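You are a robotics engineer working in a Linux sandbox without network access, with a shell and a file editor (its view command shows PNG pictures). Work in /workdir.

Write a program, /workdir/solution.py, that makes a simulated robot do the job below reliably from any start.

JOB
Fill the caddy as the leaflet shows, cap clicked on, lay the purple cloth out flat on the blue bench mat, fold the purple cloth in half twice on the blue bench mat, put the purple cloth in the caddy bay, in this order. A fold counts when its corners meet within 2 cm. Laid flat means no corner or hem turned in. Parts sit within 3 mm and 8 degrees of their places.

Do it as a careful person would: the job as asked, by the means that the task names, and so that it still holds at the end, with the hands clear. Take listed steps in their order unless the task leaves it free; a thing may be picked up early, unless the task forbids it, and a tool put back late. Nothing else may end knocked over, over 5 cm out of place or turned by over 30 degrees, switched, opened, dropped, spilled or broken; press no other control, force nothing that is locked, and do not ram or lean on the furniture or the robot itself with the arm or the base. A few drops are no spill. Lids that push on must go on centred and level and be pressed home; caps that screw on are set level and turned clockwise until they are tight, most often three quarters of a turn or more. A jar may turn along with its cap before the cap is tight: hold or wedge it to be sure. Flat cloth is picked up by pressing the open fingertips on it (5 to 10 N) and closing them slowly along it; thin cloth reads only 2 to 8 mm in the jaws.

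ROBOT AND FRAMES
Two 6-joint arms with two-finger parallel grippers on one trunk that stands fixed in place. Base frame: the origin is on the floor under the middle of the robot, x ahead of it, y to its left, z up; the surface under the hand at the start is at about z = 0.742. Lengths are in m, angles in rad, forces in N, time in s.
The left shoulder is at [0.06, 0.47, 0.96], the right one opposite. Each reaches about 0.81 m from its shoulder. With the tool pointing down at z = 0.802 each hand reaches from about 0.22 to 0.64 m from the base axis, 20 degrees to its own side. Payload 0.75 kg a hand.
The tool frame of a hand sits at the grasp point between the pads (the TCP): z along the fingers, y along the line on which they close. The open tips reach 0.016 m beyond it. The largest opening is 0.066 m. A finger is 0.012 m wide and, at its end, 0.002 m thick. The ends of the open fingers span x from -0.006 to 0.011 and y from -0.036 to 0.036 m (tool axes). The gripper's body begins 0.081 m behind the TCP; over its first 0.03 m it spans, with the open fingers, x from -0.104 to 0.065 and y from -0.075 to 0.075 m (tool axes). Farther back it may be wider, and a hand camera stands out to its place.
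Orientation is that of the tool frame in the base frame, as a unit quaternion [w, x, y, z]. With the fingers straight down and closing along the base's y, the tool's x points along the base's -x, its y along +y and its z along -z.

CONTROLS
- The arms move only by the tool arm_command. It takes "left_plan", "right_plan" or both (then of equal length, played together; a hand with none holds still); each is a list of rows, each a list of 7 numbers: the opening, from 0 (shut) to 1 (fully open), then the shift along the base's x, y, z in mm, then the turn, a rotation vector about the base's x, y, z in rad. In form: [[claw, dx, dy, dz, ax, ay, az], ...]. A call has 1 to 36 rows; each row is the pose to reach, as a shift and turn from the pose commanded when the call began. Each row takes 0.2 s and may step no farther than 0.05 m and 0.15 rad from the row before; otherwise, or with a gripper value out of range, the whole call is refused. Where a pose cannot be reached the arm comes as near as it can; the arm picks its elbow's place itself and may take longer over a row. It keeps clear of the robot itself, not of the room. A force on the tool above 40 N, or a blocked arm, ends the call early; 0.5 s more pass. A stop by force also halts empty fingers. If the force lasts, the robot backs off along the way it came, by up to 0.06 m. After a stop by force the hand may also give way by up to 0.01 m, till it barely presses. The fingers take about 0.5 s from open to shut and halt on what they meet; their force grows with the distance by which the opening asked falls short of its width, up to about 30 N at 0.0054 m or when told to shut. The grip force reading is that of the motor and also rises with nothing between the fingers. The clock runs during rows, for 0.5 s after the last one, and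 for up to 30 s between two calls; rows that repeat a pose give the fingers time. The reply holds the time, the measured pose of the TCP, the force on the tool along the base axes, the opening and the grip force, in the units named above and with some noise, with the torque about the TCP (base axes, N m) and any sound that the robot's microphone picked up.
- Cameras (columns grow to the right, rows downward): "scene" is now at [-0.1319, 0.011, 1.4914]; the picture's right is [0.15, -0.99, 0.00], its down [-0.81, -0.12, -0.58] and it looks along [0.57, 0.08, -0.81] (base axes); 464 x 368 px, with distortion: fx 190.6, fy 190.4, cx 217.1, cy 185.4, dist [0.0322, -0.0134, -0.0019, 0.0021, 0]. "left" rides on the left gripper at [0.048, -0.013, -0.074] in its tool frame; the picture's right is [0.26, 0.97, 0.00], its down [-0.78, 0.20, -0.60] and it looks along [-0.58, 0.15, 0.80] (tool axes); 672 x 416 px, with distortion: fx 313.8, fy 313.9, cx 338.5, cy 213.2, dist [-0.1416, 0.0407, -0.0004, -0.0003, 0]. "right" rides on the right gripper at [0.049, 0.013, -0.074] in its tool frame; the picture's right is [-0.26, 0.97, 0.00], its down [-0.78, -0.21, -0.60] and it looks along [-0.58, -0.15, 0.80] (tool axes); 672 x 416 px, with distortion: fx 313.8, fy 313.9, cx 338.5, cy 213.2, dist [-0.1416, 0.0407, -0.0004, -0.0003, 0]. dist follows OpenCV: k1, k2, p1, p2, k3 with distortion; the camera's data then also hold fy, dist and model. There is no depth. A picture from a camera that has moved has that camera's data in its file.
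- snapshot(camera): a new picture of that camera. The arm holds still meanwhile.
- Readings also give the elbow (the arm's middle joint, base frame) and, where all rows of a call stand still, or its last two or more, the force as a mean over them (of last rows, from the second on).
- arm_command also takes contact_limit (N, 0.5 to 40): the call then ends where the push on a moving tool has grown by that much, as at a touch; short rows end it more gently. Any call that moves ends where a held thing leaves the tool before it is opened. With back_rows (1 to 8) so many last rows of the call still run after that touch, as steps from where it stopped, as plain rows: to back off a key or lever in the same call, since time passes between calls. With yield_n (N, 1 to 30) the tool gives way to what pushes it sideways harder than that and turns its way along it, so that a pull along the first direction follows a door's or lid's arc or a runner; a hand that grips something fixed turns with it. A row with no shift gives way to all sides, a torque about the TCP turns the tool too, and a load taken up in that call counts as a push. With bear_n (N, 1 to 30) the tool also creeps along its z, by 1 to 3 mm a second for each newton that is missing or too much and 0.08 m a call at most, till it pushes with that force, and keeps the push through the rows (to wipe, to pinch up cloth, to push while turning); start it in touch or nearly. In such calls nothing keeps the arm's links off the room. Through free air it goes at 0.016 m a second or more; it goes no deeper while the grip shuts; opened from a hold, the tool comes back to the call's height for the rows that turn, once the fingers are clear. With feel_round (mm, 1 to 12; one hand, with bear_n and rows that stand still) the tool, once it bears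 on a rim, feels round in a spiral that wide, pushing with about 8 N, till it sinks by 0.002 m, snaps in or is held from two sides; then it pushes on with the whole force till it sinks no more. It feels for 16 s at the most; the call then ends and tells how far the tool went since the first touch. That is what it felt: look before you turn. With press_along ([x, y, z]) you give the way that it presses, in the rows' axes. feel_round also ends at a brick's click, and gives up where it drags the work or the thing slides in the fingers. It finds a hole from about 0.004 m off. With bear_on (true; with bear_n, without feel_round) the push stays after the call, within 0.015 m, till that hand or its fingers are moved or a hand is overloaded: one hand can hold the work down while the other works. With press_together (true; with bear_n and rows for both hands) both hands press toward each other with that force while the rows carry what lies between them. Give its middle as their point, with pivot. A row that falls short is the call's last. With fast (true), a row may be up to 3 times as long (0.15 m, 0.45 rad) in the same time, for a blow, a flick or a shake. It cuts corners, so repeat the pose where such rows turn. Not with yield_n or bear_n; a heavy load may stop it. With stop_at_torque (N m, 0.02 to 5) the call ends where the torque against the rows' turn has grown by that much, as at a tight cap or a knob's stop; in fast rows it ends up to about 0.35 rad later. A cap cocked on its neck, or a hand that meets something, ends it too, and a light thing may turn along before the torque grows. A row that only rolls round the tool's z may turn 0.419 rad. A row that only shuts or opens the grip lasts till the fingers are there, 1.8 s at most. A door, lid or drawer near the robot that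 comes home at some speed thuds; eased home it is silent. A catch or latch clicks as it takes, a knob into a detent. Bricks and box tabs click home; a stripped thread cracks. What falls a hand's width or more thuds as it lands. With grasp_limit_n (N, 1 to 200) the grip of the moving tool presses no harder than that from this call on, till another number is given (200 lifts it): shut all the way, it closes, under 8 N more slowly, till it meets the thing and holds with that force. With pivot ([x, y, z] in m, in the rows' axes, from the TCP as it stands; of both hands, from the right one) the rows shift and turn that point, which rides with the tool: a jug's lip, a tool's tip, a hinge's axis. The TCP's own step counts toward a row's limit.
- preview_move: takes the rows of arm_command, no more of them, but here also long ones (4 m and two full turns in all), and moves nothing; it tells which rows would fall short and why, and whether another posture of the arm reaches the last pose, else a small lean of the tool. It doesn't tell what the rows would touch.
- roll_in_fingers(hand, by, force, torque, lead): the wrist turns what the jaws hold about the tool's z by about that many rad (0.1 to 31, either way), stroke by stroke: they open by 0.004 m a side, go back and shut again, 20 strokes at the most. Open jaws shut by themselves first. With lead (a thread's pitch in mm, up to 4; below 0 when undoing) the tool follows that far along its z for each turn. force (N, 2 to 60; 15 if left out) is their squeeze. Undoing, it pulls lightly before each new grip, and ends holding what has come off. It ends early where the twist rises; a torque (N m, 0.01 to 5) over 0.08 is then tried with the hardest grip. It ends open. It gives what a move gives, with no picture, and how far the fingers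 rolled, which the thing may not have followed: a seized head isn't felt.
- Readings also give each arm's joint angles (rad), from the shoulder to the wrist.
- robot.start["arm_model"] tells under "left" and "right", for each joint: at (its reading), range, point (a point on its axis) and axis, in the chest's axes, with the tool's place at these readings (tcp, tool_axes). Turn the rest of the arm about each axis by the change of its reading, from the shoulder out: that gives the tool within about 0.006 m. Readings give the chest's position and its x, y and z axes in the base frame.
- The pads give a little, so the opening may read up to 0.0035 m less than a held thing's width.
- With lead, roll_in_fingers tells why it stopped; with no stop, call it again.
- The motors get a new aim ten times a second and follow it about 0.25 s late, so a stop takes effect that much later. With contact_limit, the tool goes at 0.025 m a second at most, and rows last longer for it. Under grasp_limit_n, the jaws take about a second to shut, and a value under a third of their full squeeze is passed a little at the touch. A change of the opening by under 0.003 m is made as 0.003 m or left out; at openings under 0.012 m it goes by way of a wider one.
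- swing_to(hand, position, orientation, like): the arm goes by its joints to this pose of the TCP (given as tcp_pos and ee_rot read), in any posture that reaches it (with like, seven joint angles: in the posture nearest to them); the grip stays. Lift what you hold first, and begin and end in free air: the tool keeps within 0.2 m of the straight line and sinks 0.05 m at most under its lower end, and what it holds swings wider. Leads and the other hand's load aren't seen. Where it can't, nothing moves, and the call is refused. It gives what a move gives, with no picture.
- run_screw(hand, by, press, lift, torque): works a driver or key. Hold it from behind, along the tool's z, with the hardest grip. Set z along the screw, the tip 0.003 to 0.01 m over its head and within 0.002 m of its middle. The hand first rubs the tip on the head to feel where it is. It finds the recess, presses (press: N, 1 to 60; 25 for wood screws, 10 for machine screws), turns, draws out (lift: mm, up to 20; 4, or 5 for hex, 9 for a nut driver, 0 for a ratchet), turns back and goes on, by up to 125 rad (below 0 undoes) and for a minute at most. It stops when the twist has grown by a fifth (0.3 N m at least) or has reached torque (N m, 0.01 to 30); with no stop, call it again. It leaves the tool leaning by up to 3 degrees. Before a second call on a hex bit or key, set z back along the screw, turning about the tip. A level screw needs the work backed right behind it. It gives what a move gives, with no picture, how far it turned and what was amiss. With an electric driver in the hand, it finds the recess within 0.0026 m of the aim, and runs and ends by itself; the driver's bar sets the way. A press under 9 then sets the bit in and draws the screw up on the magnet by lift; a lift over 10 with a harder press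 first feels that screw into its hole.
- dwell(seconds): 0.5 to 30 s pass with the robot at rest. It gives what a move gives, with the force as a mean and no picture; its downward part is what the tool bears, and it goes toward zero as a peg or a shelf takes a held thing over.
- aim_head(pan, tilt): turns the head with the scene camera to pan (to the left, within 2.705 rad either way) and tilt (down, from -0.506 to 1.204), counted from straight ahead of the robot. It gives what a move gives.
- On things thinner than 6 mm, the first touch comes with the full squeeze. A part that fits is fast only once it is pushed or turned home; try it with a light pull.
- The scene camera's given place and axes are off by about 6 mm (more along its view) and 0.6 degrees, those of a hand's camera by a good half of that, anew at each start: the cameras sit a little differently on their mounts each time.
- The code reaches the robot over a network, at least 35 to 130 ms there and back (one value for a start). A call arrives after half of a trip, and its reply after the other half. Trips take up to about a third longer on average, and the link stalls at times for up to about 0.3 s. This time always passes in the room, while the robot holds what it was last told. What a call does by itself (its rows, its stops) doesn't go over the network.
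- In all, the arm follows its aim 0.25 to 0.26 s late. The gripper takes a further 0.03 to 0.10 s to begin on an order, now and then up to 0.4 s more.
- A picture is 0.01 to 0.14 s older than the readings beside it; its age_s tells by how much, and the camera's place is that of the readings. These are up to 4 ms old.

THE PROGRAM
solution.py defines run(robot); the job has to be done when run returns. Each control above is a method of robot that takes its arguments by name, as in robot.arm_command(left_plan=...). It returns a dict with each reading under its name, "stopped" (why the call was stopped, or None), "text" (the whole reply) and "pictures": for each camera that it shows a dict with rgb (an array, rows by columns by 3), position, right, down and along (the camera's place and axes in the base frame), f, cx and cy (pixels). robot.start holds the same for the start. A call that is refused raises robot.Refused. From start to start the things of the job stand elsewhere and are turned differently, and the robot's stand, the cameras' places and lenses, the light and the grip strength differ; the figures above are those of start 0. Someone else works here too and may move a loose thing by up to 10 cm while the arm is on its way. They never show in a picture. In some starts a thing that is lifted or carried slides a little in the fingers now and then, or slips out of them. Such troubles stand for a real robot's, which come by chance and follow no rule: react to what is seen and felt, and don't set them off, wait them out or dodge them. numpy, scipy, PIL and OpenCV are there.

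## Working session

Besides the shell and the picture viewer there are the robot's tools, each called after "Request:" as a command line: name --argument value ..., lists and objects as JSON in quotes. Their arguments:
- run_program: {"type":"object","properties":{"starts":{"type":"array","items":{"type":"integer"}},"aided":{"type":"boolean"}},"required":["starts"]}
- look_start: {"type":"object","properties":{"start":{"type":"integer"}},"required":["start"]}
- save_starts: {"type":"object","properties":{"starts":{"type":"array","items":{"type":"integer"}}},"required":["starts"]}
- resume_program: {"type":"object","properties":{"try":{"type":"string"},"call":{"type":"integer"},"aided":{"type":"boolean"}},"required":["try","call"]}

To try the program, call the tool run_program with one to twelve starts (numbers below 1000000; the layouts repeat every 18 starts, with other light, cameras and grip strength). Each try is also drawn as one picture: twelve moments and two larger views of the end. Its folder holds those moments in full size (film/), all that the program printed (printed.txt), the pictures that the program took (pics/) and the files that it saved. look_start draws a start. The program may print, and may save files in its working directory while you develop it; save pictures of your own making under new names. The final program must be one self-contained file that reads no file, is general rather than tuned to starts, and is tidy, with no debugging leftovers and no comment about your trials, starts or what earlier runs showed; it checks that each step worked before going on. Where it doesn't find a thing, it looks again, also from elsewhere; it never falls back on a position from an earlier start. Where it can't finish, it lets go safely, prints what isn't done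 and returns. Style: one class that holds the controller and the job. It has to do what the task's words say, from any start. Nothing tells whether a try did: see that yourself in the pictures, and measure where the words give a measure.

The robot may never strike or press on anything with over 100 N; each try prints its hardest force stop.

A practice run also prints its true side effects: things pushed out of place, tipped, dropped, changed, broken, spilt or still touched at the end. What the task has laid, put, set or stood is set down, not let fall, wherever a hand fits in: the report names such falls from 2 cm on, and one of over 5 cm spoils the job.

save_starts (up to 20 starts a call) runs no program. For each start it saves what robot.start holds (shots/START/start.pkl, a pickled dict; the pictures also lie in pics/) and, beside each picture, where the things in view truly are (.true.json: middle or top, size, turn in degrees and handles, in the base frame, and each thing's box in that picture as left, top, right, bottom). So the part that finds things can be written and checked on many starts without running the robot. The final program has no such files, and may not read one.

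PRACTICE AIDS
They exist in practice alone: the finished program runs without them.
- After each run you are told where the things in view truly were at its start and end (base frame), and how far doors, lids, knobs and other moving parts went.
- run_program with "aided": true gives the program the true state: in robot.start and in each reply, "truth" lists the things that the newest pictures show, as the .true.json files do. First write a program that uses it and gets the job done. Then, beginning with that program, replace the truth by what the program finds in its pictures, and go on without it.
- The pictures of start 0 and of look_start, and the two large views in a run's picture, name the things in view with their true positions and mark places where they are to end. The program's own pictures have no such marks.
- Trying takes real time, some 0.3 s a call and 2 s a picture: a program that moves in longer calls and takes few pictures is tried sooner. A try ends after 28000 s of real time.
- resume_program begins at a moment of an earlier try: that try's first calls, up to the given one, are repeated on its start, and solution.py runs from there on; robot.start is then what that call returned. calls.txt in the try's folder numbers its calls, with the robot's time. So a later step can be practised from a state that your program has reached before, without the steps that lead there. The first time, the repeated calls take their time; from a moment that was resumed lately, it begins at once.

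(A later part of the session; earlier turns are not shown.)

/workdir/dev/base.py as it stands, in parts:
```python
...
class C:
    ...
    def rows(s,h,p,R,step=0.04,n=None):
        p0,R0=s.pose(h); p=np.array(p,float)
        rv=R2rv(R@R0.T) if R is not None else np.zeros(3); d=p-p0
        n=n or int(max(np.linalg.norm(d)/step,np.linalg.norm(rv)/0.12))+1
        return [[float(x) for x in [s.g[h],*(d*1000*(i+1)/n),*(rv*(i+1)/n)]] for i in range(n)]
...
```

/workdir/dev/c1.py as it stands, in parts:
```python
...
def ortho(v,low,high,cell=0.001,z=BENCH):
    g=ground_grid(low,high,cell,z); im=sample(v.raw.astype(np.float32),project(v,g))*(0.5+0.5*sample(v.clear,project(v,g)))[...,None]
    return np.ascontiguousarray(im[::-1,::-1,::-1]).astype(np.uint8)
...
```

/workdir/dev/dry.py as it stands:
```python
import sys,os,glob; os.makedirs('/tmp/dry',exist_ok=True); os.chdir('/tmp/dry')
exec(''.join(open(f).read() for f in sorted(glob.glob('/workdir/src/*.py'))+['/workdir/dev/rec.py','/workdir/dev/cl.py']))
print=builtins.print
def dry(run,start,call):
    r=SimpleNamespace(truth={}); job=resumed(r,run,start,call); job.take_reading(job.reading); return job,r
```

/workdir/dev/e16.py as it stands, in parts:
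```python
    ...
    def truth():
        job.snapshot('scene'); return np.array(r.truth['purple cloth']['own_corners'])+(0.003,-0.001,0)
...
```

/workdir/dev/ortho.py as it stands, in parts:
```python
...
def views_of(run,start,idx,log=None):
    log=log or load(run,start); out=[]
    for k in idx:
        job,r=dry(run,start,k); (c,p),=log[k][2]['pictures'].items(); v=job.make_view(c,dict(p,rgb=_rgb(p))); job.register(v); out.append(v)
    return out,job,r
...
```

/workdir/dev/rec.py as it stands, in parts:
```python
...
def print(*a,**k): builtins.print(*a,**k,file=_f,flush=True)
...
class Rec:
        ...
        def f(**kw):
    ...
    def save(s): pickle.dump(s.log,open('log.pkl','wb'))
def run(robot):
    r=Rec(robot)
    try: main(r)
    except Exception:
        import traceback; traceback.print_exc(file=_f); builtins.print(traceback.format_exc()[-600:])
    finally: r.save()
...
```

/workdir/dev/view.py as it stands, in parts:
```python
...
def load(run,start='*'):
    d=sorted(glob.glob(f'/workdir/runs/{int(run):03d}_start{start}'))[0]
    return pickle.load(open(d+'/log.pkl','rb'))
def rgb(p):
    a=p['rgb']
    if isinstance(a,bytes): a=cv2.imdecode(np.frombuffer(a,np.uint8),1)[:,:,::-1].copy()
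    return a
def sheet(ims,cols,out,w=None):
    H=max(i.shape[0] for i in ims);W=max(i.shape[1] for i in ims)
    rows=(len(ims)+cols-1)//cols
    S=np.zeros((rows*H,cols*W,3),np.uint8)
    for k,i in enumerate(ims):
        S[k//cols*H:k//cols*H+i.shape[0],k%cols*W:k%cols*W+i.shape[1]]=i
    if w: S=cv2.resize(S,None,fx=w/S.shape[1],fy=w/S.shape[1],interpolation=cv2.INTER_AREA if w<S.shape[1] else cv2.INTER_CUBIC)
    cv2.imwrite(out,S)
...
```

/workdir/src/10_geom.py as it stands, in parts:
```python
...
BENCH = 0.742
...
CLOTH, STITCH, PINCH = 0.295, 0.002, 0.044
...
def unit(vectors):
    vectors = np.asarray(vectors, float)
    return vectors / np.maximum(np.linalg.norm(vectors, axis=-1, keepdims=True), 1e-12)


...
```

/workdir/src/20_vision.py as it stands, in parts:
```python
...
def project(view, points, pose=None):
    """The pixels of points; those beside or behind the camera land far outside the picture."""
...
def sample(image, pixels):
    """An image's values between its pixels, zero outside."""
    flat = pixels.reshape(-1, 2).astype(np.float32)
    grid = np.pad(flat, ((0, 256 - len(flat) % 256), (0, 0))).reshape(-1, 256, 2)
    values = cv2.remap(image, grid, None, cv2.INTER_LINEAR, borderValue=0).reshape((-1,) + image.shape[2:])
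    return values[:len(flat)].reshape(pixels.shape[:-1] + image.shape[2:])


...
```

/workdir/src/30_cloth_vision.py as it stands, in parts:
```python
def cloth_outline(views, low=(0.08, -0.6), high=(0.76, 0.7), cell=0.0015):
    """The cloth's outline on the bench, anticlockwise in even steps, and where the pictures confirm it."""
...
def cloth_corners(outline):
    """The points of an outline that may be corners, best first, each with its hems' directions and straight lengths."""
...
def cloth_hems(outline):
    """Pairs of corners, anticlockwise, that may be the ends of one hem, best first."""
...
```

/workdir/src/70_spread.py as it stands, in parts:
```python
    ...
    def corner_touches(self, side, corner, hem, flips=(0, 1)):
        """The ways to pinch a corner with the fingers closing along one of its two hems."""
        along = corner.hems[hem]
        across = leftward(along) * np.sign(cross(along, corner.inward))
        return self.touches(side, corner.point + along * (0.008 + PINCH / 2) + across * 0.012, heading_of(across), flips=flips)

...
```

Request:
run_program --starts '[1,2,11,17,5,10]' --aided true

```text
start 1: the program ran to its end; ended at 619 s after 232 calls; force stops 0; side effects: none; picture: runs/064_start1/film.png
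truly, at the start (base frame, m): screen cleaner bottle middle [0.648, -0.327, 0.791], turned -80.0 degrees; swab tube middle [0.531, -0.343, 0.784], turned -100.0 degrees; dust brush middle [0.499, -0.453, 0.793], turned -108.0 degrees; spray cap middle [0.611, -0.434, 0.756], turned 99.0 degrees; purple cloth middle [0.441, 0.315, 0.755], its own corners [[0.45, 0.382, 0.748], [0.411, 0.316, 0.741], [0.44, 0.197, 0.741], [0.53, 0.372, 0.741]], 24% lying open; blue bench mat top [0.455, -0.15, 0.742], turned -90.0 degrees; caddy bay top [0.301, -0.335, 0.746], turned -90.0 degrees; cleaning caddy middle [0.335, -0.335, 0.757], turned -90.0 degrees; slim battery middle [0.53, -0.665, 0.756], turned -90.0 degrees
truly, at the end (base frame, m): screen cleaner bottle middle [0.648, -0.327, 0.791], turned -80.0 degrees; swab tube middle [0.531, -0.343, 0.784], turned -100.0 degrees; dust brush middle [0.499, -0.453, 0.793], turned -108.0 degrees; spray cap middle [0.611, -0.434, 0.756], turned 99.0 degrees; purple cloth middle [0.336, 0.065, 0.755], its own corners [[0.331, 0.129, 0.766], [0.317, -0.091, 0.743], [0.373, 0.068, 0.743], [0.367, 0.122, 0.745]], 37% lying open; blue bench mat top [0.455, -0.15, 0.742], turned -90.0 degrees; caddy bay top [0.301, -0.335, 0.746], turned -90.0 degrees; leaflet middle [0.69, -0.021, 0.875], turned -98.0 degrees; cleaning caddy middle [0.335, -0.335, 0.757], turned -90.0 degrees
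Traceback (most recent call last):
  File "solution.py", line 1453, in run
    try: main(r)
         ~~~~^^^
  File "solution.py", line 1486, in main
    S=job.lay_flat(); print('FLAT',S.round(3).tolist()); corners(r)
  File "solution.py", line 1312, in lay_flat
    raise Trouble("the cloth does not lie flat on the mat")
<run_path>.Trouble: the cloth does not lie flat on the mat

start 2: the program ran to its end; ended at 628 s after 248 calls; force stops 0; side effects: none; picture: runs/064_start2/film.png
truly, at the start (base frame, m): screen cleaner bottle middle [0.667, -0.368, 0.791], turned 75.0 degrees; swab tube middle [0.611, -0.435, 0.784], turned -158.0 degrees; dust brush middle [0.513, -0.465, 0.793], turned -114.0 degrees; spray cap middle [0.558, -0.4, 0.756], turned -14.0 degrees; purple cloth middle [0.383, 0.35, 0.755], its own corners [[0.433, 0.407, 0.746], [0.349, 0.379, 0.741], [0.28, 0.267, 0.741], [0.485, 0.322, 0.741]], 26% lying open; blue bench mat top [0.455, -0.15, 0.742], turned -90.0 degrees; caddy bay top [0.301, -0.335, 0.746], turned -90.0 degrees; cleaning caddy middle [0.335, -0.335, 0.757], turned -90.0 degrees; leaflet middle [0.657, -0.084, 0.875], turned -105.0 degrees
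truly, at the end (base frame, m): swab tube middle [0.611, -0.435, 0.784], turned -158.0 degrees; dust brush middle [0.513, -0.465, 0.793], turned -114.0 degrees; spray cap middle [0.558, -0.4, 0.756], turned -14.0 degrees; purple cloth middle [0.436, 0.004, 0.746], its own corners [[0.328, 0.163, 0.743], [0.5, 0.13, 0.745], [0.492, -0.1, 0.749], [0.319, -0.115, 0.752]], 71% lying open; blue bench mat top [0.455, -0.15, 0.742], turned -90.0 degrees; caddy bay top [0.301, -0.335, 0.746], turned -90.0 degrees; leaflet middle [0.657, -0.084, 0.875], turned -105.0 degrees; cleaning caddy middle [0.335, -0.335, 0.757], turned -90.0 degrees
Traceback (most recent call last):
  File "solution.py", line 1453, in run
    try: main(r)
         ~~~~^^^
  File "solution.py", line 1486, in main
    S=job.lay_flat(); print('FLAT',S.round(3).tolist()); corners(r)
  File "solution.py", line 1312, in lay_flat
    raise Trouble("the cloth does not lie flat on the mat")
<run_path>.Trouble: the cloth does not lie flat on the mat

start 11: the program ran to its end; ended at 187 s after 81 calls; force stops 0; side effects: none; picture: runs/064_start11/film.png
truly, at the start (base frame, m): screen cleaner bottle middle [0.661, -0.244, 0.791], turned 107.0 degrees; swab tube middle [0.62, -0.195, 0.784], turned 104.0 degrees; dust brush middle [0.663, -0.35, 0.793], turned -111.0 degrees; spray cap middle [0.616, -0.41, 0.756], turned -122.0 degrees; purple cloth middle [0.493, 0.431, 0.755], its own corners [[0.548, 0.484, 0.748], [0.465, 0.466, 0.741], [0.384, 0.352, 0.741], [0.604, 0.406, 0.741]], 30% lying open; blue bench mat top [0.555, -0.1, 0.742], turned -90.0 degrees; caddy bay top [0.401, -0.285, 0.746], turned -90.0 degrees; back cover middle [0.485, -0.705, 0.748],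 turned -95.0 degrees; phone frame middle [0.485, -0.805, 0.745], turned -86.0 degrees
truly, at the end (base frame, m): screen cleaner bottle middle [0.661, -0.244, 0.791], turned 107.0 degrees; swab tube middle [0.62, -0.195, 0.784], turned 104.0 degrees; dust brush middle [0.663, -0.35, 0.793], turned -111.0 degrees; spray cap middle [0.616, -0.41, 0.756], turned -122.0 degrees; purple cloth middle [0.438, -0.007, 0.743], its own corners [[0.292, 0.142, 0.743], [0.286, -0.144, 0.744], [0.577, -0.159, 0.749], [0.59, 0.135, 0.743]], 100% lying open; blue bench mat top [0.555, -0.1, 0.742], turned -90.0 degrees; caddy bay top [0.401, -0.285, 0.746], turned -90.0 degrees; cleaning caddy middle [0.435, -0.285, 0.757], turned -90.0 degrees; back cover middle [0.485, -0.705, 0.748], turned -95.0 degrees; slim battery middle [0.63, -0.615, 0.756], turned -90.0 degrees; phone frame middle [0.485, -0.805, 0.745], turned -86.0 degrees

start 17: the program ran to its end; ended at 437 s after 187 calls; force stops 0; side effects: none; picture: runs/064_start17/film.png
truly, at the start (base frame, m): screen cleaner bottle middle [0.605, -0.136, 0.791], turned 180.0 degrees; swab tube middle [0.602, -0.365, 0.784], turned 58.0 degrees; dust brush middle [0.673, -0.45, 0.793], turned -91.0 degrees; spray cap middle [0.606, -0.421, 0.756], turned 139.0 degrees; purple cloth middle [0.393, 0.303, 0.76], its own corners [[0.432, 0.366, 0.745], [0.355, 0.314, 0.741], [0.329, 0.195, 0.746], [0.509, 0.316, 0.741]], 27% lying open; blue bench mat top [0.505, -0.2, 0.742], turned -90.0 degrees; caddy bay top [0.351, -0.385, 0.746], turned -90.0 degrees; cleaning caddy middle [0.385, -0.385, 0.757], turned -90.0 degrees; leaflet middle [0.742, -0.181, 0.875], turned -90.0 degrees
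truly, at the end (base frame, m): screen cleaner bottle middle [0.605, -0.136, 0.791], turned 180.0 degrees; dust brush middle [0.673, -0.45, 0.793], turned -91.0 degrees; purple cloth middle [0.296, -0.014, 0.757], its own corners [[0.314, 0.09, 0.767], [0.213, -0.116, 0.753], [0.235, -0.093, 0.752], [0.279, 0.028, 0.743]], 26% lying open; blue bench mat top [0.505, -0.2, 0.742], turned -90.0 degrees; caddy bay top [0.351, -0.385, 0.746], turned -90.0 degrees; cleaning caddy middle [0.385, -0.385, 0.757], turned -90.0 degrees; leaflet middle [0.742, -0.181, 0.875], turned -90.0 degrees
Traceback (most recent call last):
  File "solution.py", line 1453, in run
    try: main(r)
         ~~~~^^^
  File "solution.py", line 1486, in main
    S=job.lay_flat(); print('FLAT',S.round(3).tolist()); corners(r)
  File "solution.py", line 1312, in lay_flat
    raise Trouble("the cloth does not lie flat on the mat")
<run_path>.Trouble: the cloth does not lie flat on the mat

start 5: the program ran to its end; ended at 422 s after 178 calls; force stops 6, the hardest at 45 N; side effects: none; picture: runs/064_start5/film.png
truly, at the start (base frame, m): screen cleaner bottle middle [0.647, -0.424, 0.791], turned -117.0 degrees; swab tube middle [0.618, -0.549, 0.784], turned -84.0 degrees; dust brush middle [0.651, -0.476, 0.793], turned -113.0 degrees; spray cap middle [0.559, -0.263, 0.756], turned 166.0 degrees; purple cloth middle [0.451, 0.186, 0.754], its own corners [[0.46, 0.247, 0.744], [0.408, 0.181, 0.741], [0.442, 0.055, 0.743], [0.541, 0.257, 0.741]], 29% lying open; blue bench mat top [0.555, -0.25, 0.742], turned -90.0 degrees; caddy bay top [0.401, -0.435, 0.746], turned -90.0 degrees; back cover middle [0.485, -0.855, 0.748], turned -95.0 degrees; phone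 frame middle [0.485, -0.955, 0.745], turned -86.0 degrees
truly, at the end (base frame, m): screen cleaner bottle middle [0.647, -0.424, 0.791], turned -117.0 degrees; swab tube middle [0.618, -0.549, 0.784], turned -84.0 degrees; dust brush middle [0.651, -0.476, 0.793], turned -113.0 degrees; spray cap middle [0.559, -0.263, 0.756], turned 166.0 degrees; purple cloth middle [0.393, 0.053, 0.756], its own corners [[0.268, 0.124, 0.741], [0.345, -0.057, 0.751], [0.351, 0.173, 0.746], [0.501, 0.043, 0.757]], 36% lying open; blue bench mat top [0.555, -0.25, 0.742], turned -90.0 degrees; caddy bay top [0.401, -0.435, 0.746], turned -90.0 degrees; cleaning caddy middle [0.435, -0.435, 0.757], turned -90.0 degrees
Traceback (most recent call last):
  File "solution.py", line 1453, in run
    try: main(r)
         ~~~~^^^
  File "solution.py", line 1486, in main
    S=job.lay_flat(); print('FLAT',S.round(3).tolist()); corners(r)
  File "solution.py", line 1312, in lay_flat
    raise Trouble("the cloth does not lie flat on the mat")
<run_path>.Trouble: the cloth does not lie flat on the mat

start 10: the program ran to its end; ended at 597 s after 251 calls; force stops 0; side effects: none; picture: runs/064_start10/film.png
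truly, at the start (base frame, m): screen cleaner bottle middle [0.729, -0.419, 0.791], turned 32.0 degrees; swab tube middle [0.598, -0.125, 0.784], turned -118.0 degrees; dust brush middle [0.611, -0.304, 0.793], turned -71.0 degrees; spray cap middle [0.692, -0.316, 0.756], turned -29.0 degrees; purple cloth middle [0.5, 0.331, 0.756], its own corners [[0.507, 0.408, 0.743], [0.459, 0.349, 0.741], [0.482, 0.203, 0.741], [0.602, 0.377, 0.741]], 28% lying open; blue bench mat top [0.555, -0.15, 0.742], turned -90.0 degrees; caddy bay top [0.401, -0.335, 0.746], turned -90.0 degrees; cleaning caddy middle [0.435, -0.335, 0.757], turned -90.0 degrees
truly, at the end (base frame, m): screen cleaner bottle middle [0.729, -0.419, 0.791], turned 32.0 degrees; swab tube middle [0.598, -0.125, 0.784], turned -118.0 degrees; dust brush middle [0.611, -0.304, 0.793], turned -71.0 degrees; spray cap middle [0.692, -0.316, 0.756], turned -29.0 degrees; purple cloth middle [0.364, -0.073, 0.756], its own corners [[0.309, -0.136, 0.761], [0.369, -0.046, 0.743], [0.271, -0.002, 0.743], [0.32, -0.064, 0.743]], 28% lying open; blue bench mat top [0.555, -0.15, 0.742], turned -90.0 degrees; caddy bay top [0.402, -0.338, 0.746], turned -89.0 degrees; cleaning caddy middle [0.436, -0.338, 0.757], turned -89.0 degrees; back cover middle [0.485, -0.755, 0.748], turned -95.0 degrees
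Traceback (most recent call last):
  File "solution.py", line 1453, in run
    try: main(r)
         ~~~~^^^
  File "solution.py", line 1486, in main
    S=job.lay_flat(); print('FLAT',S.round(3).tolist()); corners(r)
  File "solution.py", line 1312, in lay_flat
    raise Trouble("the cloth does not lie flat on the mat")
<run_path>.Trouble: the cloth does not lie flat on the mat
```

```bash
cd /workdir; sed -i 's/import traceback; traceback.print_exc(file=_f); builtins.print(traceback.format_exc()\[-600:\])/import traceback; traceback.print_exc(file=_f); builtins.print(traceback.format_exc().strip().split("\\n")[-1][-100:])/' dev/rec.py
cat > dev/acts.sh <<'E'
#!/bin/sh
# acts.sh RUN START [head]
grep -E '^(VIEWS|ACT|TROUBLE|MISMATCH|FLAT|DONE|    pinched|    travel)|stopped|short' /workdir/runs/$(printf %03d $1)_start$2/log.txt | sed -E 's/np.float64//g; s/array//g; s/^VIEWS /V/; s/ area / a/; s/ true / t/; s/ seen 1.0//; s/^ACT //; s/ +pinched/p/; s/^ *(#[0-9]+).* w=[0-9.]+ /\1 /; s/TROUBLE /T:/' | cut -c1-${4:-70} | head -${3:-99} | tr '\n' '|' | sed 's/|V/\nV/g'; echo
E
chmod +x dev/acts.sh; for s in 1 2 17 5 10 11; do echo == $s; dev/acts.sh 64 $s 22; done
```

```text
== 1
V25,27 a0.23 t0.24|DRAG [(2, 7)]|p [0.0027]
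V41,43 a0.4 t0.41|HANG 0.35 [(2, 12), (3, 4)]|    travel 1 0.023 0.025|p [0.0023, 0.0029]
V58,60 a0.89 t0.82|SMOOTH {'left': ([-0.0777,  0.01  ]), 'right': ([-0.08 ,  0.002])} [(0
V70,72 a0.99 t0.98|HANG 0.58 [(2, 6), (3, 3)]|#79 stopped in row 9 (right hand): the held thing left the tool; the c|p [0.0025, 0.0023]
V88,90 a0.92 t0.9|SMOOTH {'left': ([-0.0646, -0.002 ]), 'right': ([-0.0659, -0.01  ])} [
V99,101 a1.01 t1.0|DRAG [(1, 1)]|#105 right hand out of reach, approached as far as the arm can: row 3 |#106 right hand out of reach, approached as far as the arm can: row 1 |#107 right hand out of reach, approached as far as the arm can: row 2 |#108 right hand out of reach, approached as far as the arm can: row 1 |#109 right hand out of reach, approached as far as the arm can: row 1 |
== 2
V25,27 a0.25 t0.26|DRAG [(2, 39)]|p [0.0]|T:the pinch took no cloth
V36,38 a0.25 t0.27|DRAG [(2, 39)]|p [0.0]|T:the pinch took no cloth
V47,49 a0.25 t0.27|DRAG [(2, 37)]|p [0.0]|T:the pinch took no cloth
V58,60 a0.25 t0.27|DRAG [(2, 37)]|p [0.0022]
V74,76 a0.42 t0.43|HANG 0.73 [(1, 32), (2, 5)]|#84 stopped in row 9 (right hand): the held thing left the tool; the c|p [0.0022, 0.0024]
V93,95 a0.43 t0.43|HANG 0.56 [(0, 2), (1, 7)]|    travel 1 0.001 0.007|
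== 17
V25,27 a0.25 t0.27|DRAG [(1, 49)]|p [0.0041]|T:the hands cannot get there
V39,41 a0.28 t0.26|HANG 0.33 [(3, 62), (1, 21)]|    travel 3 0.004 0.01|#44 left hand out of reach, approached as far as the arm can: row 26 (|T:the left arm was stopped on its way|#45 right hand out of reach, approached as far as the arm can: row 1 (
V48,50 a0.32 t0.26|DRAG [(1, 100)]|#55 stopped in row 3 (left hand): the held thing left the tool; the co|p [0.0031]
V65,67 a0.31 t0.29|DRAG [(1, 26)]|p [0.0031]
V81,83 a0.36 t0.35|HANG 0.47 [(2, 51), (0, 152)]|T:the cloth is not where it was
V89,91 a0.36 t0.35|HANG 0.19 [(2, 47), (0, 152)]|
== 5
V25,27 a0.33 t0.29|DRAG [(2, 18)]|p [0.0]|T:the pinch took no cloth
V37,39 a0.31 t0.3|DRAG [(2, 18)]|p [0.002]|T:the hands cannot get there
V52,54 a0.51 t0.44|DRAG [(3, 39)]|#57 stops so far: 1, the hardest at 44 N | stopped in row 5 (left hand|p [0.0]|T:the pinch took no cloth
V64,66 a0.48 t0.44|HANG 0.43 [(2, 20), (3, 56)]|T:the cloth is not where it was
V74,76 a0.49 t0.44|DRAG [(0, 49)]|p [0.0024]|#85 stops so far: 2, the hardest at 44 N | stopped in row 5 (left hand
V90,92 a0.37 t0.29|HANG 0.63 [(1, 5), (2, 37)]|
== 10
V25,27 a0.26 t0.28|DRAG [(2, 6)]|p [0.0028]|T:the hands cannot get there
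V39,41 a0.42 t0.43|HANG 0.52 [(2, 5), (3, 9)]|p [0.0035, 0.0024]|T:the hands cannot get there
V55,57 a0.4 t0.41|HANG 0.27 [(1, 47), (2, 10)]|#65 stopped in row 3 (left hand): the held thing left the tool; the co|#66 stopped in row 6 (left hand): the held thing left the tool; the co|p [0.0024, 0.0032]|T:the hands cannot get there
V74,76 a0.42 t0.44|HANG 0.24 [(0, 41), (2, 8)]|#84 stopped in row 3 (left hand): the held thing left the tool; the co|p [0.0018, 0.0049]|T:the hands cannot get there
V92,94 a0.41 t0.42|HANG 0.81 [(2, 6), (3, 6)]|p [0.0028, 0.0024]|
== 11
V25,27 a0.29 t0.3|DRAG [(2, 4)]|p [0.0022]
V40,42 a0.42 t0.42|HANG 0.50 [(2, 4), (3, 3)]|p [0.0029, 0.0027]
V57,59 a0.89 t0.87|SMOOTH {'left': ([-0.0599,  0.0037]), 'right': ([-0.0734, -0.0046])} [
V68,70 a1.01 t1.0|SMOOTH {'left': ([-0.0201,  0.0033]), 'right': ([-0.0187, -0.0047])} [
V79,81 a1.02 t1.0|FLAT [[0.586, 0.14], [0.286, 0.145], [0.282, -0.143], [0.582, -0.163]]|
```

```bash
cd /workdir; python3 dev/ortho.py 4 64:1:70,72 64:1:99,101 64:11:68,70 64:2:25,27 64:2:74,76 64:17:25,27 64:5:25,27 64:5:52,54 64:10:25,27 64:10:39,41 64:1:41,43 64:11:40,42; python3 -c "
import cv2; im=cv2.imread('/workdir/pics/a.png'); cv2.imwrite('/workdir/pics/a.png',cv2.resize(im,None,fx=0.9,fy=0.9,interpolation=cv2.INTER_AREA))"; grep -E '^  #(10[2-6]) ' runs/064_start1/log.txt | cut -c1-420;  grep -E '^  #(5[5-8]) ' runs/064_start5/log.txt | cut -c1-330; grep -E '^  #(4[2-5]) ' runs/064_start17/log.txt | cut -c1-400
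```

```text
  #102 t=276.0 arm_command l n=15 p=[0.2946, 0.4765, 1.0198] F=[-1.0, -0.9, -1.7] gap=0.0659 gf=0.1  w=2.5 
  #103 t=282.6 arm_command r n=29 p=[0.197, -0.1268, 0.8191] F=[-0.9, -3.1, 0.7] gap=0.0439 gf=0.0  w=3.1 
  #104 snapshot {'camera': 'right'}
  #105 t=284.9 arm_command r n=6 p=[0.1944, -0.1203, 0.787] F=[0.4, 0.5, 1.5] gap=0.0439 gf=0.1  w=1.0 right hand out of reach, approached as far as the arm can: row 3 (row 3: the arm would meet the robot's body; short by 0.005 m and 0.0 rad)
  #106 t=285.7 arm_command r n=6 p=[0.194, -0.1201, 0.7865] F=[0.7, 0.3, 1.2] gap=0.0439 gf=0.1 {'bear_n': 6, 'press_along': [0, 0, -1]} w=0.6 right hand out of reach, approached as far as the arm can: row 1 (row 1: the arm would meet the robot's body; short by 0.0 m and 0.0 rad)
  #55 t=107.5 arm_command l n=11 p=[0.548, 0.1103, 0.7778] F=[-4.8, 1.9, 0.4] gap=0.0439 gf=0.1  w=2.3 
  #56 snapshot {'camera': 'left'}
  #57 t=109.4 arm_command l n=6 p=[0.5521, 0.1077, 0.7591] F=[0.4, -0.3, 2.1] gap=0.0435 gf=0.2  w=1.6 stops so far: 1, the hardest at 44 N | stopped in row 5 (left hand): the force on the tool passed its limit at 44 N (the readings are from after the stop); the commanded pose is now the measured one
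  #58 t=111.2 arm_command l n=6 p=[0.5536, 0.1065, 0.7592] F=[-8.9, 6.1, 10.1] gap=0.0435 gf=0.1 {'bear_n': 6, 'press_along': [0, 0, -1]} w=1.2 stops so far: 1, the hardest at 44 N
  #42 t=81.3 arm_command r n=15 p=[0.2481, -0.0559, 0.8105] F=[-1.7, -4.8, 1.1] gap=0.0439 gf=0.0  w=2.2 
  #43 snapshot {'camera': 'right'}
  #44 t=87.6 arm_command l n=30 p=[0.3121, 0.0858, 0.9069] F=[-3.3, 4.4, -0.7] gap=0.0439 gf=0.1  w=3.2 left hand out of reach, approached as far as the arm can: row 26 (row 26: the arm would meet the other arm; short by 0.038 m and 0.0 rad)
  #45 t=88.4 arm_command r n=7 p=[0.2479, -0.0545, 0.8108] F=[-1.4, -2.9, 0.0] gap=0.0439 gf=0.0  w=0.7 right hand out of reach, approached as far as the arm can: row 1 (row 1: the arm would meet the other arm; short by 0.027 m and 0.035 rad)
```

View /workdir/pics/a.png

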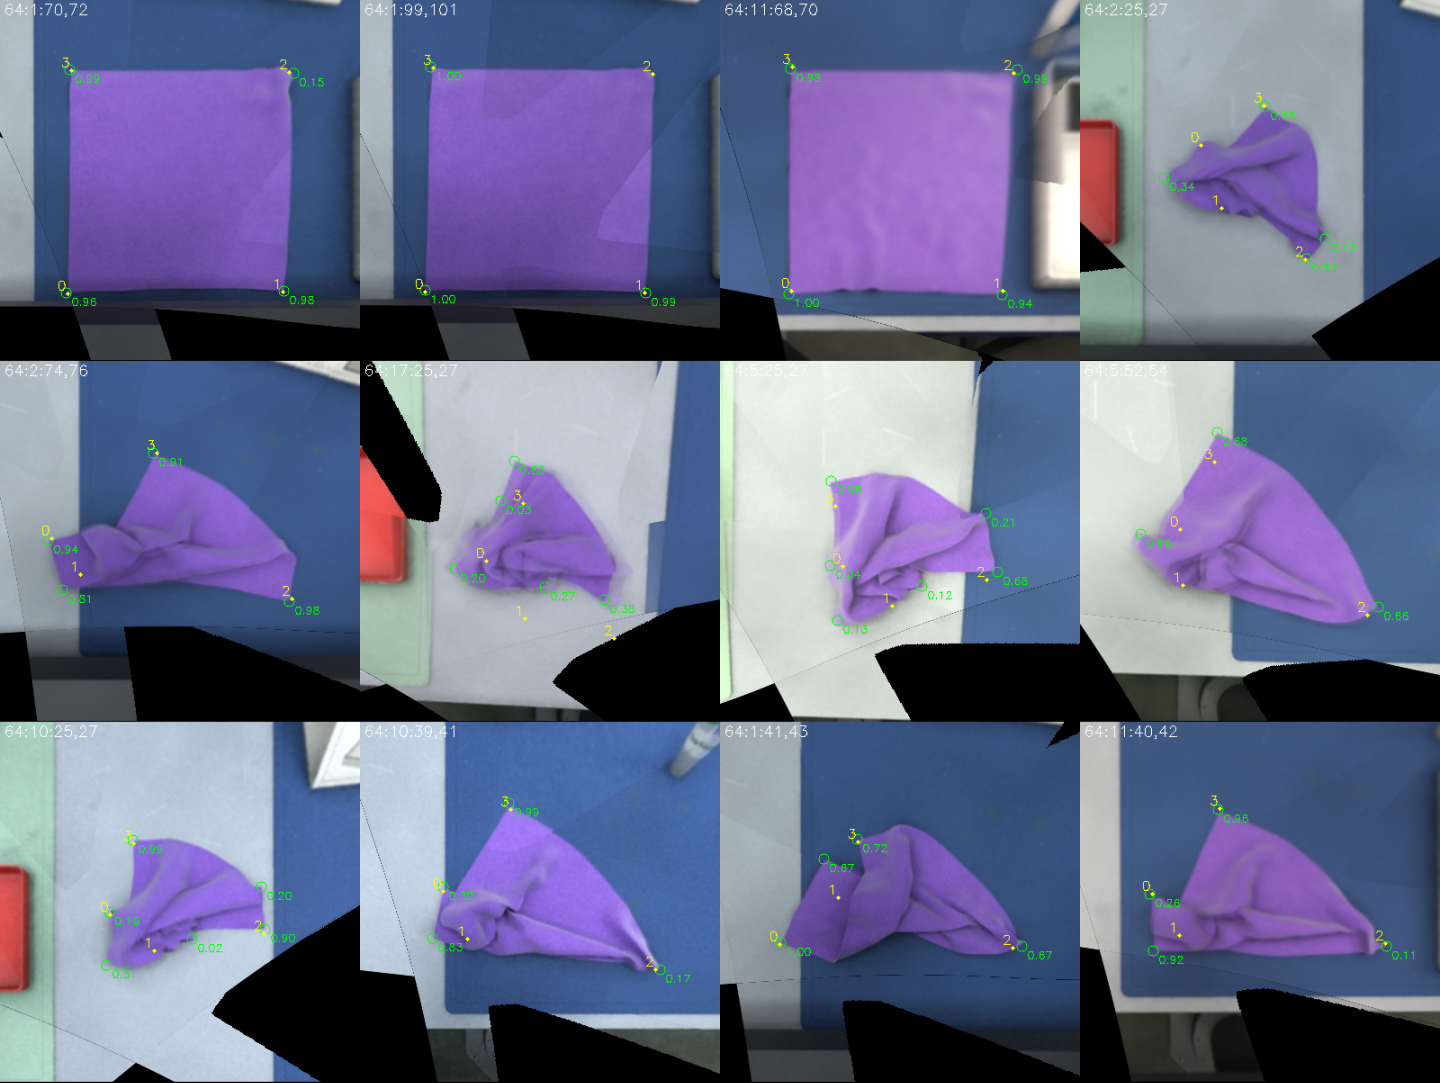

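```bash
cd /workdir; sed -n '/^def edge_profiles/,/^def outline_pixels/p;/^def mat_edges/,/^def caddy_edges/p' src/20_vision.py; for s in 17 5 2; do grep -E 'look|snapshot' runs/064_start$s/log.txt | sed -n '7,16p' | sed "s/{'camera': //; s/ snapshot//" | tr -s ' ' | cut -c1-110; done; python3 dev/view.py 64:17 14-27 4 1500
```

```text
def mat_edges():
    return join_edges([(*segment((*start, 0), (*end, 0), 0.015, 0.02), "mat")
                       for start, end, _ in rectangle_sides(-MAT_HALF, MAT_HALF)])


def caddy_edges(eye):
def edge_profiles(view, pixels, normals, colours, reach):
    """How strongly the picture shows each edge at offsets along its normal, which points to its colour."""
    offsets = np.arange(-reach - 2.5, reach + 2.51, 0.5)
    lines = pixels[:, None] + normals[:, None] * offsets[:, None]
    rgb, clear = sample(view.rgb, lines), sample(view.clear, lines)
    step = np.linalg.norm(rgb[:, 6:-4] - rgb[:, 4:-6], axis=-1)
    gate = np.zeros(lines.shape[:2], np.float32)
    for colour in set(colours):
        gate[colours == colour] = sample(view.maps[colour], lines[colours == colour])
    gate[colours == "mat", 10:] *= sample(view.maps["light"], lines)[colours == "mat", :-10]
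    return offsets[5:-5], step, gate[:, 10:] * (np.minimum(clear[:, 10:], clear[:, :-10]) > 0.99)


def fit_edges(view, place, colours, spread, noise=1.0):
    """Fit parameters of a known spread so that an outline lies on the picture's edges.

    place(parameters) gives the pixels of the outline's points and of points just ahead of them.
    """
    weights, random = np.linalg.inv(spread), np.random.default_rng(0)
    scale, found = np.linalg.cholesky(spread), np.zeros(len(spread))

    def linearised():
        pixels, ahead = place(found)
        along = unit(ahead - pixels)
        normals = np.c_[along[:, 1], -along[:, 0]]
        return pixels, normals, np.einsum("ni,nij->nj", normals, slopes(lambda x: place(x)[0], found)[1])

    pixels, normals, gains = linearised()
    in_view = sample(view.clear, pixels) > 0.5
    doubt = np.percentile(np.linalg.norm(gains @ scale, axis=1)[in_view], 80) if in_view.any() else 0.0
    share = 1.0
    while doubt * share > 1.5:
        offsets, step, gate = edge_profiles(view, pixels, normals, colours, np.ceil(3.5 * doubt * share))
        blur = max(doubt * share * 0.3, 1.5)
        votes = np.tanh(gaussian_filter1d(np.tanh(step / 25) ** 2 * gate, blur, axis=1) * blur)
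        tries = random.standard_normal((3000, len(found))) @ scale.T * share * random.uniform(0, 1.4, (3000, 1))
        index = np.clip(np.rint((tries @ gains.T - offsets[0]) * 2).astype(int), 0, len(offsets) - 1)
        cost = np.einsum("ni,ij,nj->n", found + tries, weights, found + tries)
        found = found + tries[np.argmax(votes[np.arange(len(pixels)), index].sum(1) - 0.15 * cost)]
        pixels, normals, gains = linearised()
        share *= 0.4
    for reach in (4, 3, 2):
        offsets, step, gate = edge_profiles(view, pixels, normals, colours, reach)
        rows = np.arange(len(pixels))
        peak = np.clip(np.argmax(step * gate * np.exp(-(offsets / reach) ** 2 / 2), 1), 1, len(offsets) - 2)
        before, top, after = step[rows, peak - 1], step[rows, peak], step[rows, peak + 1]
        misses = offsets[peak] + np.clip((before - after) / np.minimum(before - 2 * top + after, -1e-6), -2, 2) / 4
        trust = ramp(top, 5, 14) * (gate[rows, peak] > 0.4) * (top >= 0.9 * np.maximum(before, after))
        change = np.zeros(len(found))
        for _ in range(6):
            heed = trust / (1 + ((misses - gains @ change) / (0.3 * reach)) ** 2) ** 2
            information = weights + gains.T @ (gains * heed[:, None]) / noise ** 2
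            change = np.linalg.solve(information, gains.T @ (heed * misses) / noise ** 2 - weights @ found)
        found = found + change
        pixels, normals, gains = linearised()
    return SimpleNamespace(found=found, spread=np.linalg.inv(information), heed=heed, pixels=pixels,
                           in_view=sample(view.clear, pixels) > 0.5)


def outline_pixels(view, edges, pose, camera=None):
 #15 'left'}
 #17 'left'}
 #19 'left'}
 #21 'left'}
 #23 'scene'}
 #25 'left'}
 look [ 0. 0. 0. 0. -0. 0. 0. 0. 0. 0. 0. 0.] 0 53
 #27 'left'}
 look [ 0.1 0. -0.3 1. 0.2 0. 0.1 -0.1 -0.1 0. -0.1 -0.1] 1 20
 #29 'left'}
 #15 'left'}
 #17 'left'}
 #19 'left'}
 #21 'left'}
 #23 'scene'}
 #25 'left'}
 look [-0. 0.2 -0.5 2.5 0.3 -0.3 0.1 -0.3 -0.3 0.1 -0.2 -0.3] 1 45
 #27 'left'}
 look [ 0.2 0.2 -0.2 0.2 -0.1 -0.6 0.2 -0.3 -0.5 0.1 -0.2 -0.5] 0 25
 #29 'left'}
 #15 'left'}
 #17 'left'}
 #19 'left'}
 #21 'left'}
 #23 'scene'}
 #25 'left'}
 look [-0.5 0.4 -0.7 4.6 -4.2 -0.7 -0. 0.4 1.8 -0.2 0.1 1.7] 28 49
 #27 'left'}
 look [-0.2 0.5 -0.3 4.1 -0.1 1.1 0. 0.2 1.1 -0.1 0. 1. ] 8 9
 #29 'left'}
```

View /workdir/pics/a.png

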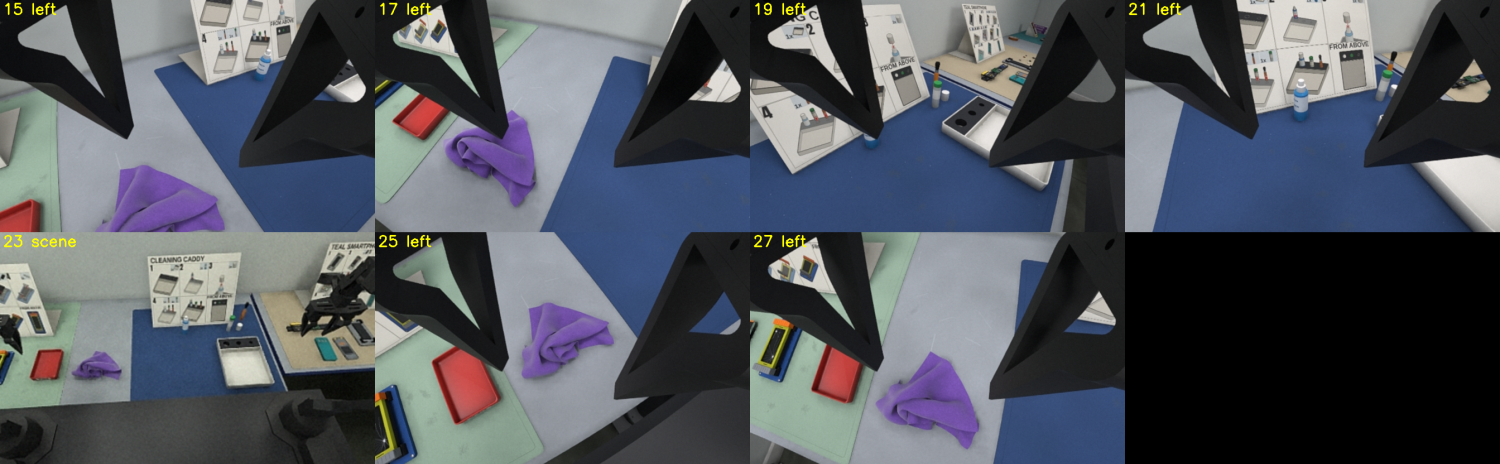

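```bash
cd /workdir; cat > /tmp/t.py <<'E'
__name__='x'
exec(open('/workdir/dev/ortho.py').read())
V,job,r=views_of(64,1,[99,101]); o=cloth_outline(V); C=np.array(r.truth['purple cloth']['own_corners'])
k=np.argmin(np.linalg.norm(o.points-C[2,:2],axis=1)); print(k,len(o.points)); P=o.points
print(((P[(k+np.arange(-9,10))%len(P)]-C[2,:2])*1000).round(1).tolist()); print(o.seen[(k+np.arange(-9,10))%len(P)].astype(int))
print([(c.index,c.angle,c.score) for c in cloth_corners(o)])
E
python3 /tmp/t.py
```

```text
147 591
[[-16.5, -2.5], [-14.6, -3.1], [-12.6, -3.6], [-10.5, -3.1], [-8.6, -2.5], [-6.6, -2.3], [-4.6, -2.2], [-2.5, -1.9], [-0.7, -0.9], [0.9, 0.4], [2.5, 1.6], [4.2, 2.7], [5.9, 3.9], [7.4, 5.4], [8.6, 7.1], [9.3, 9.1], [10.0, 11.1], [10.6, 13.1], [10.7, 15.2]]
[1 1 1 1 1 1 1 1 1 1 1 1 1 1 1 1 1 1 1]
[(np.int64(445), np.float64(1.5708595013800952), np.float64(0.9999999778276213)), (np.int64(297), np.float64(1.5799468449745324), np.float64(0.9995349304952756)), (np.int64(0), np.float64(1.6143470868692986), np.float64(0.989518271869207))]
```

```bash
cd /workdir; cat > /tmp/t.py <<'E'
__name__='x'
exec(open('/workdir/dev/ortho.py').read())
ims=[]
for run,s,idx in ((64,1,[99,101]),(64,1,[70,72]),(64,11,[79,81])):
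    V,job,r=views_of(run,s,idx); C=np.array(r.truth['purple cloth']['own_corners']); print(C.tolist())
    for v in V:
        p=project(v,C[2:3]+(0.003,-0.001,0))[0]; im=cv2.getRectSubPix(v.rgb[...,::-1].astype(np.uint8).copy(),(60,60),tuple(map(float,p))); ims.append(cv2.resize(im[::-1,::-1],None,fx=4,fy=4,interpolation=cv2.INTER_CUBIC))
sheet(ims,6,'/workdir/pics/a.png')
E
python3 /tmp/t.py
```

```text
[[0.185, 0.147, 0.743], [0.183, -0.146, 0.744], [0.475, -0.156, 0.743], [0.483, 0.137, 0.744]]
[[0.185, 0.144, 0.743], [0.187, -0.143, 0.744], [0.48, -0.151, 0.743], [0.482, 0.139, 0.744]]
[[0.292, 0.142, 0.743], [0.286, -0.144, 0.744], [0.577, -0.159, 0.749], [0.59, 0.135, 0.743]]
```

View /workdir/pics/a.png

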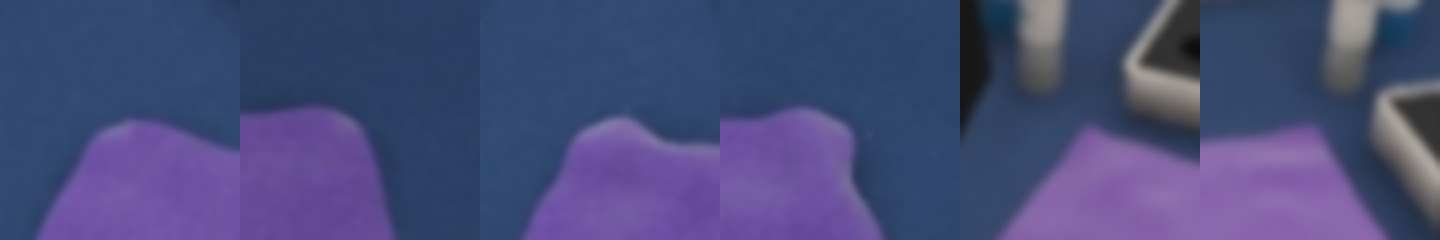

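```bash
cd /workdir; cat > dev/feat.py <<'E'
__name__='x'
exec(open('/workdir/dev/ortho.py').read())
import re
D=[]
for run,s in [(r,s) for r in (18,19,20) for s in (1,2,11,17)]+[(64,s) for s in (1,2,11,10)]:
    log=load(run,s)
    for l in open(f'/workdir/runs/{run:03d}_start{s}/log.txt'):
        if not l.startswith('VIEWS'): continue
        idx=[int(k) for k in re.findall(r'\d+',l.split('area')[0])]
        V,job,r=views_of(run,s,idx,log); o=cloth_outline(V)
        if o is None: continue
        for v in V: v.maps={k:v.maps[k].astype(np.float16) for k in ('purple','mat','light')}; v.rgb=v.rgb.astype(np.float16); v.clear=v.clear.astype(np.uint8); del v.past_fingers
        D.append((run,s,idx,V,np.array(r.truth['purple cloth']['own_corners'])))
pickle.dump(D,open('/tmp/heaps.pkl','wb')); print(len(D))
E
time python3 dev/feat.py
cat > /tmp/t.py <<'E'
__name__='x'
exec(open('/workdir/dev/ortho.py').read())
V,job,r=views_of(64,2,[25,27]); o=cloth_outline(V)
for c in cloth_corners(o): print(c.point,c.inward,round(c.score,2),c.hems.round(2).tolist(),len(job.corner_touches('left',c,1)),len(job.corner_touches('left',c,0)))
print(o.centre)
E
python3 /tmp/t.py
```

```text
59
[0.4848 0.3209] [-0.989  -0.1479] 0.85 [[-0.75, 0.66], [-0.52, -0.85]] 10 26
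[0.3901 0.4554] [-0.0067 -1.    ] 0.34 [[-0.74, -0.68], [0.73, -0.69]] 26 26
[0.2818 0.2657] [0.9999 0.0101] 0.33 [[0.79, -0.61], [0.78, 0.63]] 10 26
[0.3083 0.2403] [0.1344 0.9909] 0.1 [[0.92, 0.39], [-0.78, 0.62]] 26 24
[0.3878 0.3291]
real	0m38.341s
user	0m40.305s
sys	0m11.764s
```

```bash
cd /workdir; cat > dev/feat2.py <<'E'
__name__='x'
exec(open('/workdir/dev/ortho.py').read())
D=pickle.load(open('/tmp/heaps.pkl','rb')); rows=[]
def shade(V,P):
    P=np.concatenate([P,np.full(P.shape[:-1]+(1,),BENCH+0.002)],-1); out=[]; W=[]
    for v in V:
        px=project(v,P); out.append(np.log(sample(v.rgb.sum(-1),px)+20)); W.append(sample(v.clear,px))
    return np.array(out),np.array(W)
for run,s,idx,V,C in D:
    for v in V: v.maps={k:m.astype(np.float32) for k,m in v.maps.items()}; v.rgb=v.rgb.astype(np.float32); v.clear=v.clear.astype(np.float32)
    o=cloth_outline(V)
    if o.area>0.7*CLOTH**2: continue
    n=len(o.points); al=unit(np.roll(o.points,-3,0)-np.roll(o.points,3,0)); out=np.c_[al[:,1],-al[:,0]]
    offs=np.array([-0.022,-0.018,-0.014,-0.010,-0.006,0.004,0.007,0.010,0.02,0.025])
    L,W=shade(V,o.points[:,None]+offs[None,:,None]*out[:,None]); ok=W.min(-1)>0.99
    halo=np.clip(L[...,8:].mean(-1)-L[...,5:7].mean(-1),-0.1,0.4); rough=L[...,:5].std(-1)
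    m=lambda f: (f*ok).sum(0)/np.maximum(ok.sum(0),1e-9)
    halo,rough=m(halo),m(rough)
    for c in cloth_corners(o):
        d=np.linalg.norm(C[:,:2]+(0.003,-0.001)-c.point,axis=1); w=lambda f,a,b: np.median(f[np.r_[c.index+np.arange(a,b),c.index-np.arange(a,b)]%n]); w2=lambda f,a,b: np.mean(f[np.r_[c.index+np.arange(a,b),c.index-np.arange(a,b)]%n])
        rows.append((d.min(),c.score,w2(halo,2,12),w2(halo,2,30),w2(rough,8,16),w2(rough,8,35),c.angle,c.runs.min(),run,s,idx[0],d.argmin()))
R=np.array(rows); np.save('/tmp/R.npy',R); T=R[:,0]<0.014; F=R[:,0]>0.025; print(T.sum(),F.sum(),len(R))
for k,nm in enumerate(['score','halo12','halo30','rough16','rough35','angle','run'],1):
    auc=(R[T,k][:,None]>R[F,k][None]).mean(); print(nm,round(auc,2),np.percentile(R[T,k],[10,50,90]).round(3),np.percentile(R[F,k],[10,50,90]).round(3))
E
python3 dev/feat2.py
```

```text
83 67 154
score 0.69 [0.094 0.542 0.981] [0.047 0.226 0.75 ]
halo12 0.28 [-0.009  0.031  0.14 ] [0.    0.098 0.236]
halo30 0.3 [-0.005  0.054  0.122] [0.021 0.108 0.215]
rough16 0.34 [0.011 0.029 0.119] [0.019 0.058 0.111]
rough35 0.35 [0.014 0.043 0.103] [0.027 0.056 0.107]
angle 0.4 [1.298 1.636 1.881] [1.277 1.752 2.066]
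run 0.64 [0.02  0.044 0.082] [0.02  0.028 0.057]
```

```bash
cd /workdir; cat > /tmp/t.py <<'E'
import numpy as np
from scipy.optimize import minimize
R=np.load('/tmp/R.npy'); T=R[:,0]<0.014; F=R[:,0]>0.025; k=T|F; y=T[k]*2-1
for cols in ([1,2],[1,3],[1,2,4],[1,3,5],[1,2,4,6],[1,2,3,4,5,6,7]):
    X=R[k][:,cols]; sd=X.std(0); Z=np.c_[X/sd,np.ones(len(X))]
    w=minimize(lambda w: np.log1p(np.exp(-y*(Z@w))).sum()+0.3*(w[:-1]**2).sum(),np.zeros(Z.shape[1])).x; s=Z@w
    print(cols,(w[:-1]/sd).round(1),w[-1].round(1),'auc',(s[y>0][:,None]>s[y<0][None]).mean().round(2))
E
python3 /tmp/t.py
```

```text
[1, 2] [ 1.8 -7. ] -0.0 auc 0.75
[1, 3] [ 1.9 -6.9] 0.0 auc 0.74
[1, 2, 4] [ 1.9 -7.4  3.1] -0.2 auc 0.76
[1, 3, 5] [ 2.1 -8.1  7.1] -0.4 auc 0.75
[1, 2, 4, 6] [ 1.8 -7.1  0.6 -1. ] 1.6 auc 0.77
[1, 2, 3, 4, 5, 6, 7] [ 1.5 -5.9 -1.8 -2.4  5.8 -1.   5.8] 1.3 auc 0.77
```

```bash
cd /workdir; python3 - <<'E'
s=open('dev/feat2.py').read()
s=s[:s.index('    for c in cloth_corners(o):')]+'''    lab=lambda c: (lambda d: int(d.argmin()) if d.min()<0.022 else -1)(np.linalg.norm(C[:,:2]+(0.003,-0.001)-c.point,axis=1))
    for h in cloth_hems(o):
        a,b=h.ends; I=(a.index+np.arange((b.index-a.index)%n))%n
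        if h.length<0.15 or len(I)*STITCH>0.42: continue
        good=lab(a)>=0 and lab(b)>=0 and (lab(a)-lab(b))%2==1
        w2=lambda f,c: np.mean(f[(c.index+np.arange(-12,13))%n])
        rows.append((good,h.score,h.length,len(I)*STITCH,h.bow,min(a.score,b.score),max(a.score,b.score),halo[I].mean(),rough[I].mean(),max(w2(halo,a),w2(halo,b)),run*10000+s*100+idx[0]/10))
R=np.array(rows); np.save('/tmp/R2.npy',R); T=R[:,0]>0; F=~T&(R[:,1]>0.1); print(T.sum(),F.sum(),len(R))
for k,nm in enumerate(['score','chord','arc','bow','smin','smax','halo','rough','endhalo'],1):
    auc=(R[T,k][:,None]>R[F,k][None]).mean(); print(nm,round(auc,2),np.percentile(R[T,k],[10,25,50,75,90]).round(3),np.percentile(R[F,k],[10,25,50,75,90]).round(3))
def top(S):
    G=[g for g in set(R[:,-1]) if T[R[:,-1]==g].any()]; return sum(T[R[:,-1]==g][np.argmax(S[R[:,-1]==g])] for g in G),len(G)
print(top(R[:,1]),top(R[:,1]*np.exp(-7*R[:,9])),top(R[:,1]*np.exp(-10*R[:,7])),top(R[:,1]*np.exp(-20*R[:,8])),top(R[:,1]*np.exp(-7*R[:,9]-10*R[:,8])))
'''
open('dev/feat3.py','w').write(s)
E
python3 dev/feat3.py
```

```text
48 90 217
score 0.42 [0.    0.037 0.211 0.391 0.562] [0.125 0.158 0.231 0.371 0.537]
chord 0.53 [0.185 0.21  0.224 0.264 0.288] [0.183 0.198 0.22  0.269 0.299]
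arc 0.68 [0.217 0.257 0.292 0.332 0.399] [0.196 0.216 0.243 0.295 0.324]
bow 0.75 [0.018 0.032 0.047 0.085 0.146] [0.01  0.014 0.024 0.038 0.052]
smin 0.62 [0.027 0.141 0.325 0.635 0.878] [0.055 0.128 0.213 0.312 0.549]
smax 0.68 [0.423 0.791 0.903 0.983 0.996] [0.284 0.371 0.632 0.916 0.982]
halo 0.32 [0.006 0.014 0.041 0.115 0.129] [0.023 0.051 0.097 0.135 0.153]
rough 0.36 [0.017 0.022 0.041 0.063 0.09 ] [0.022 0.035 0.058 0.085 0.101]
endhalo 0.2 [0.011 0.012 0.048 0.066 0.121] [0.046 0.065 0.098 0.2   0.272]
(np.int64(17), 29) (np.int64(22), 29) (np.int64(26), 29) (np.int64(23), 29) (np.int64(26), 29)
```

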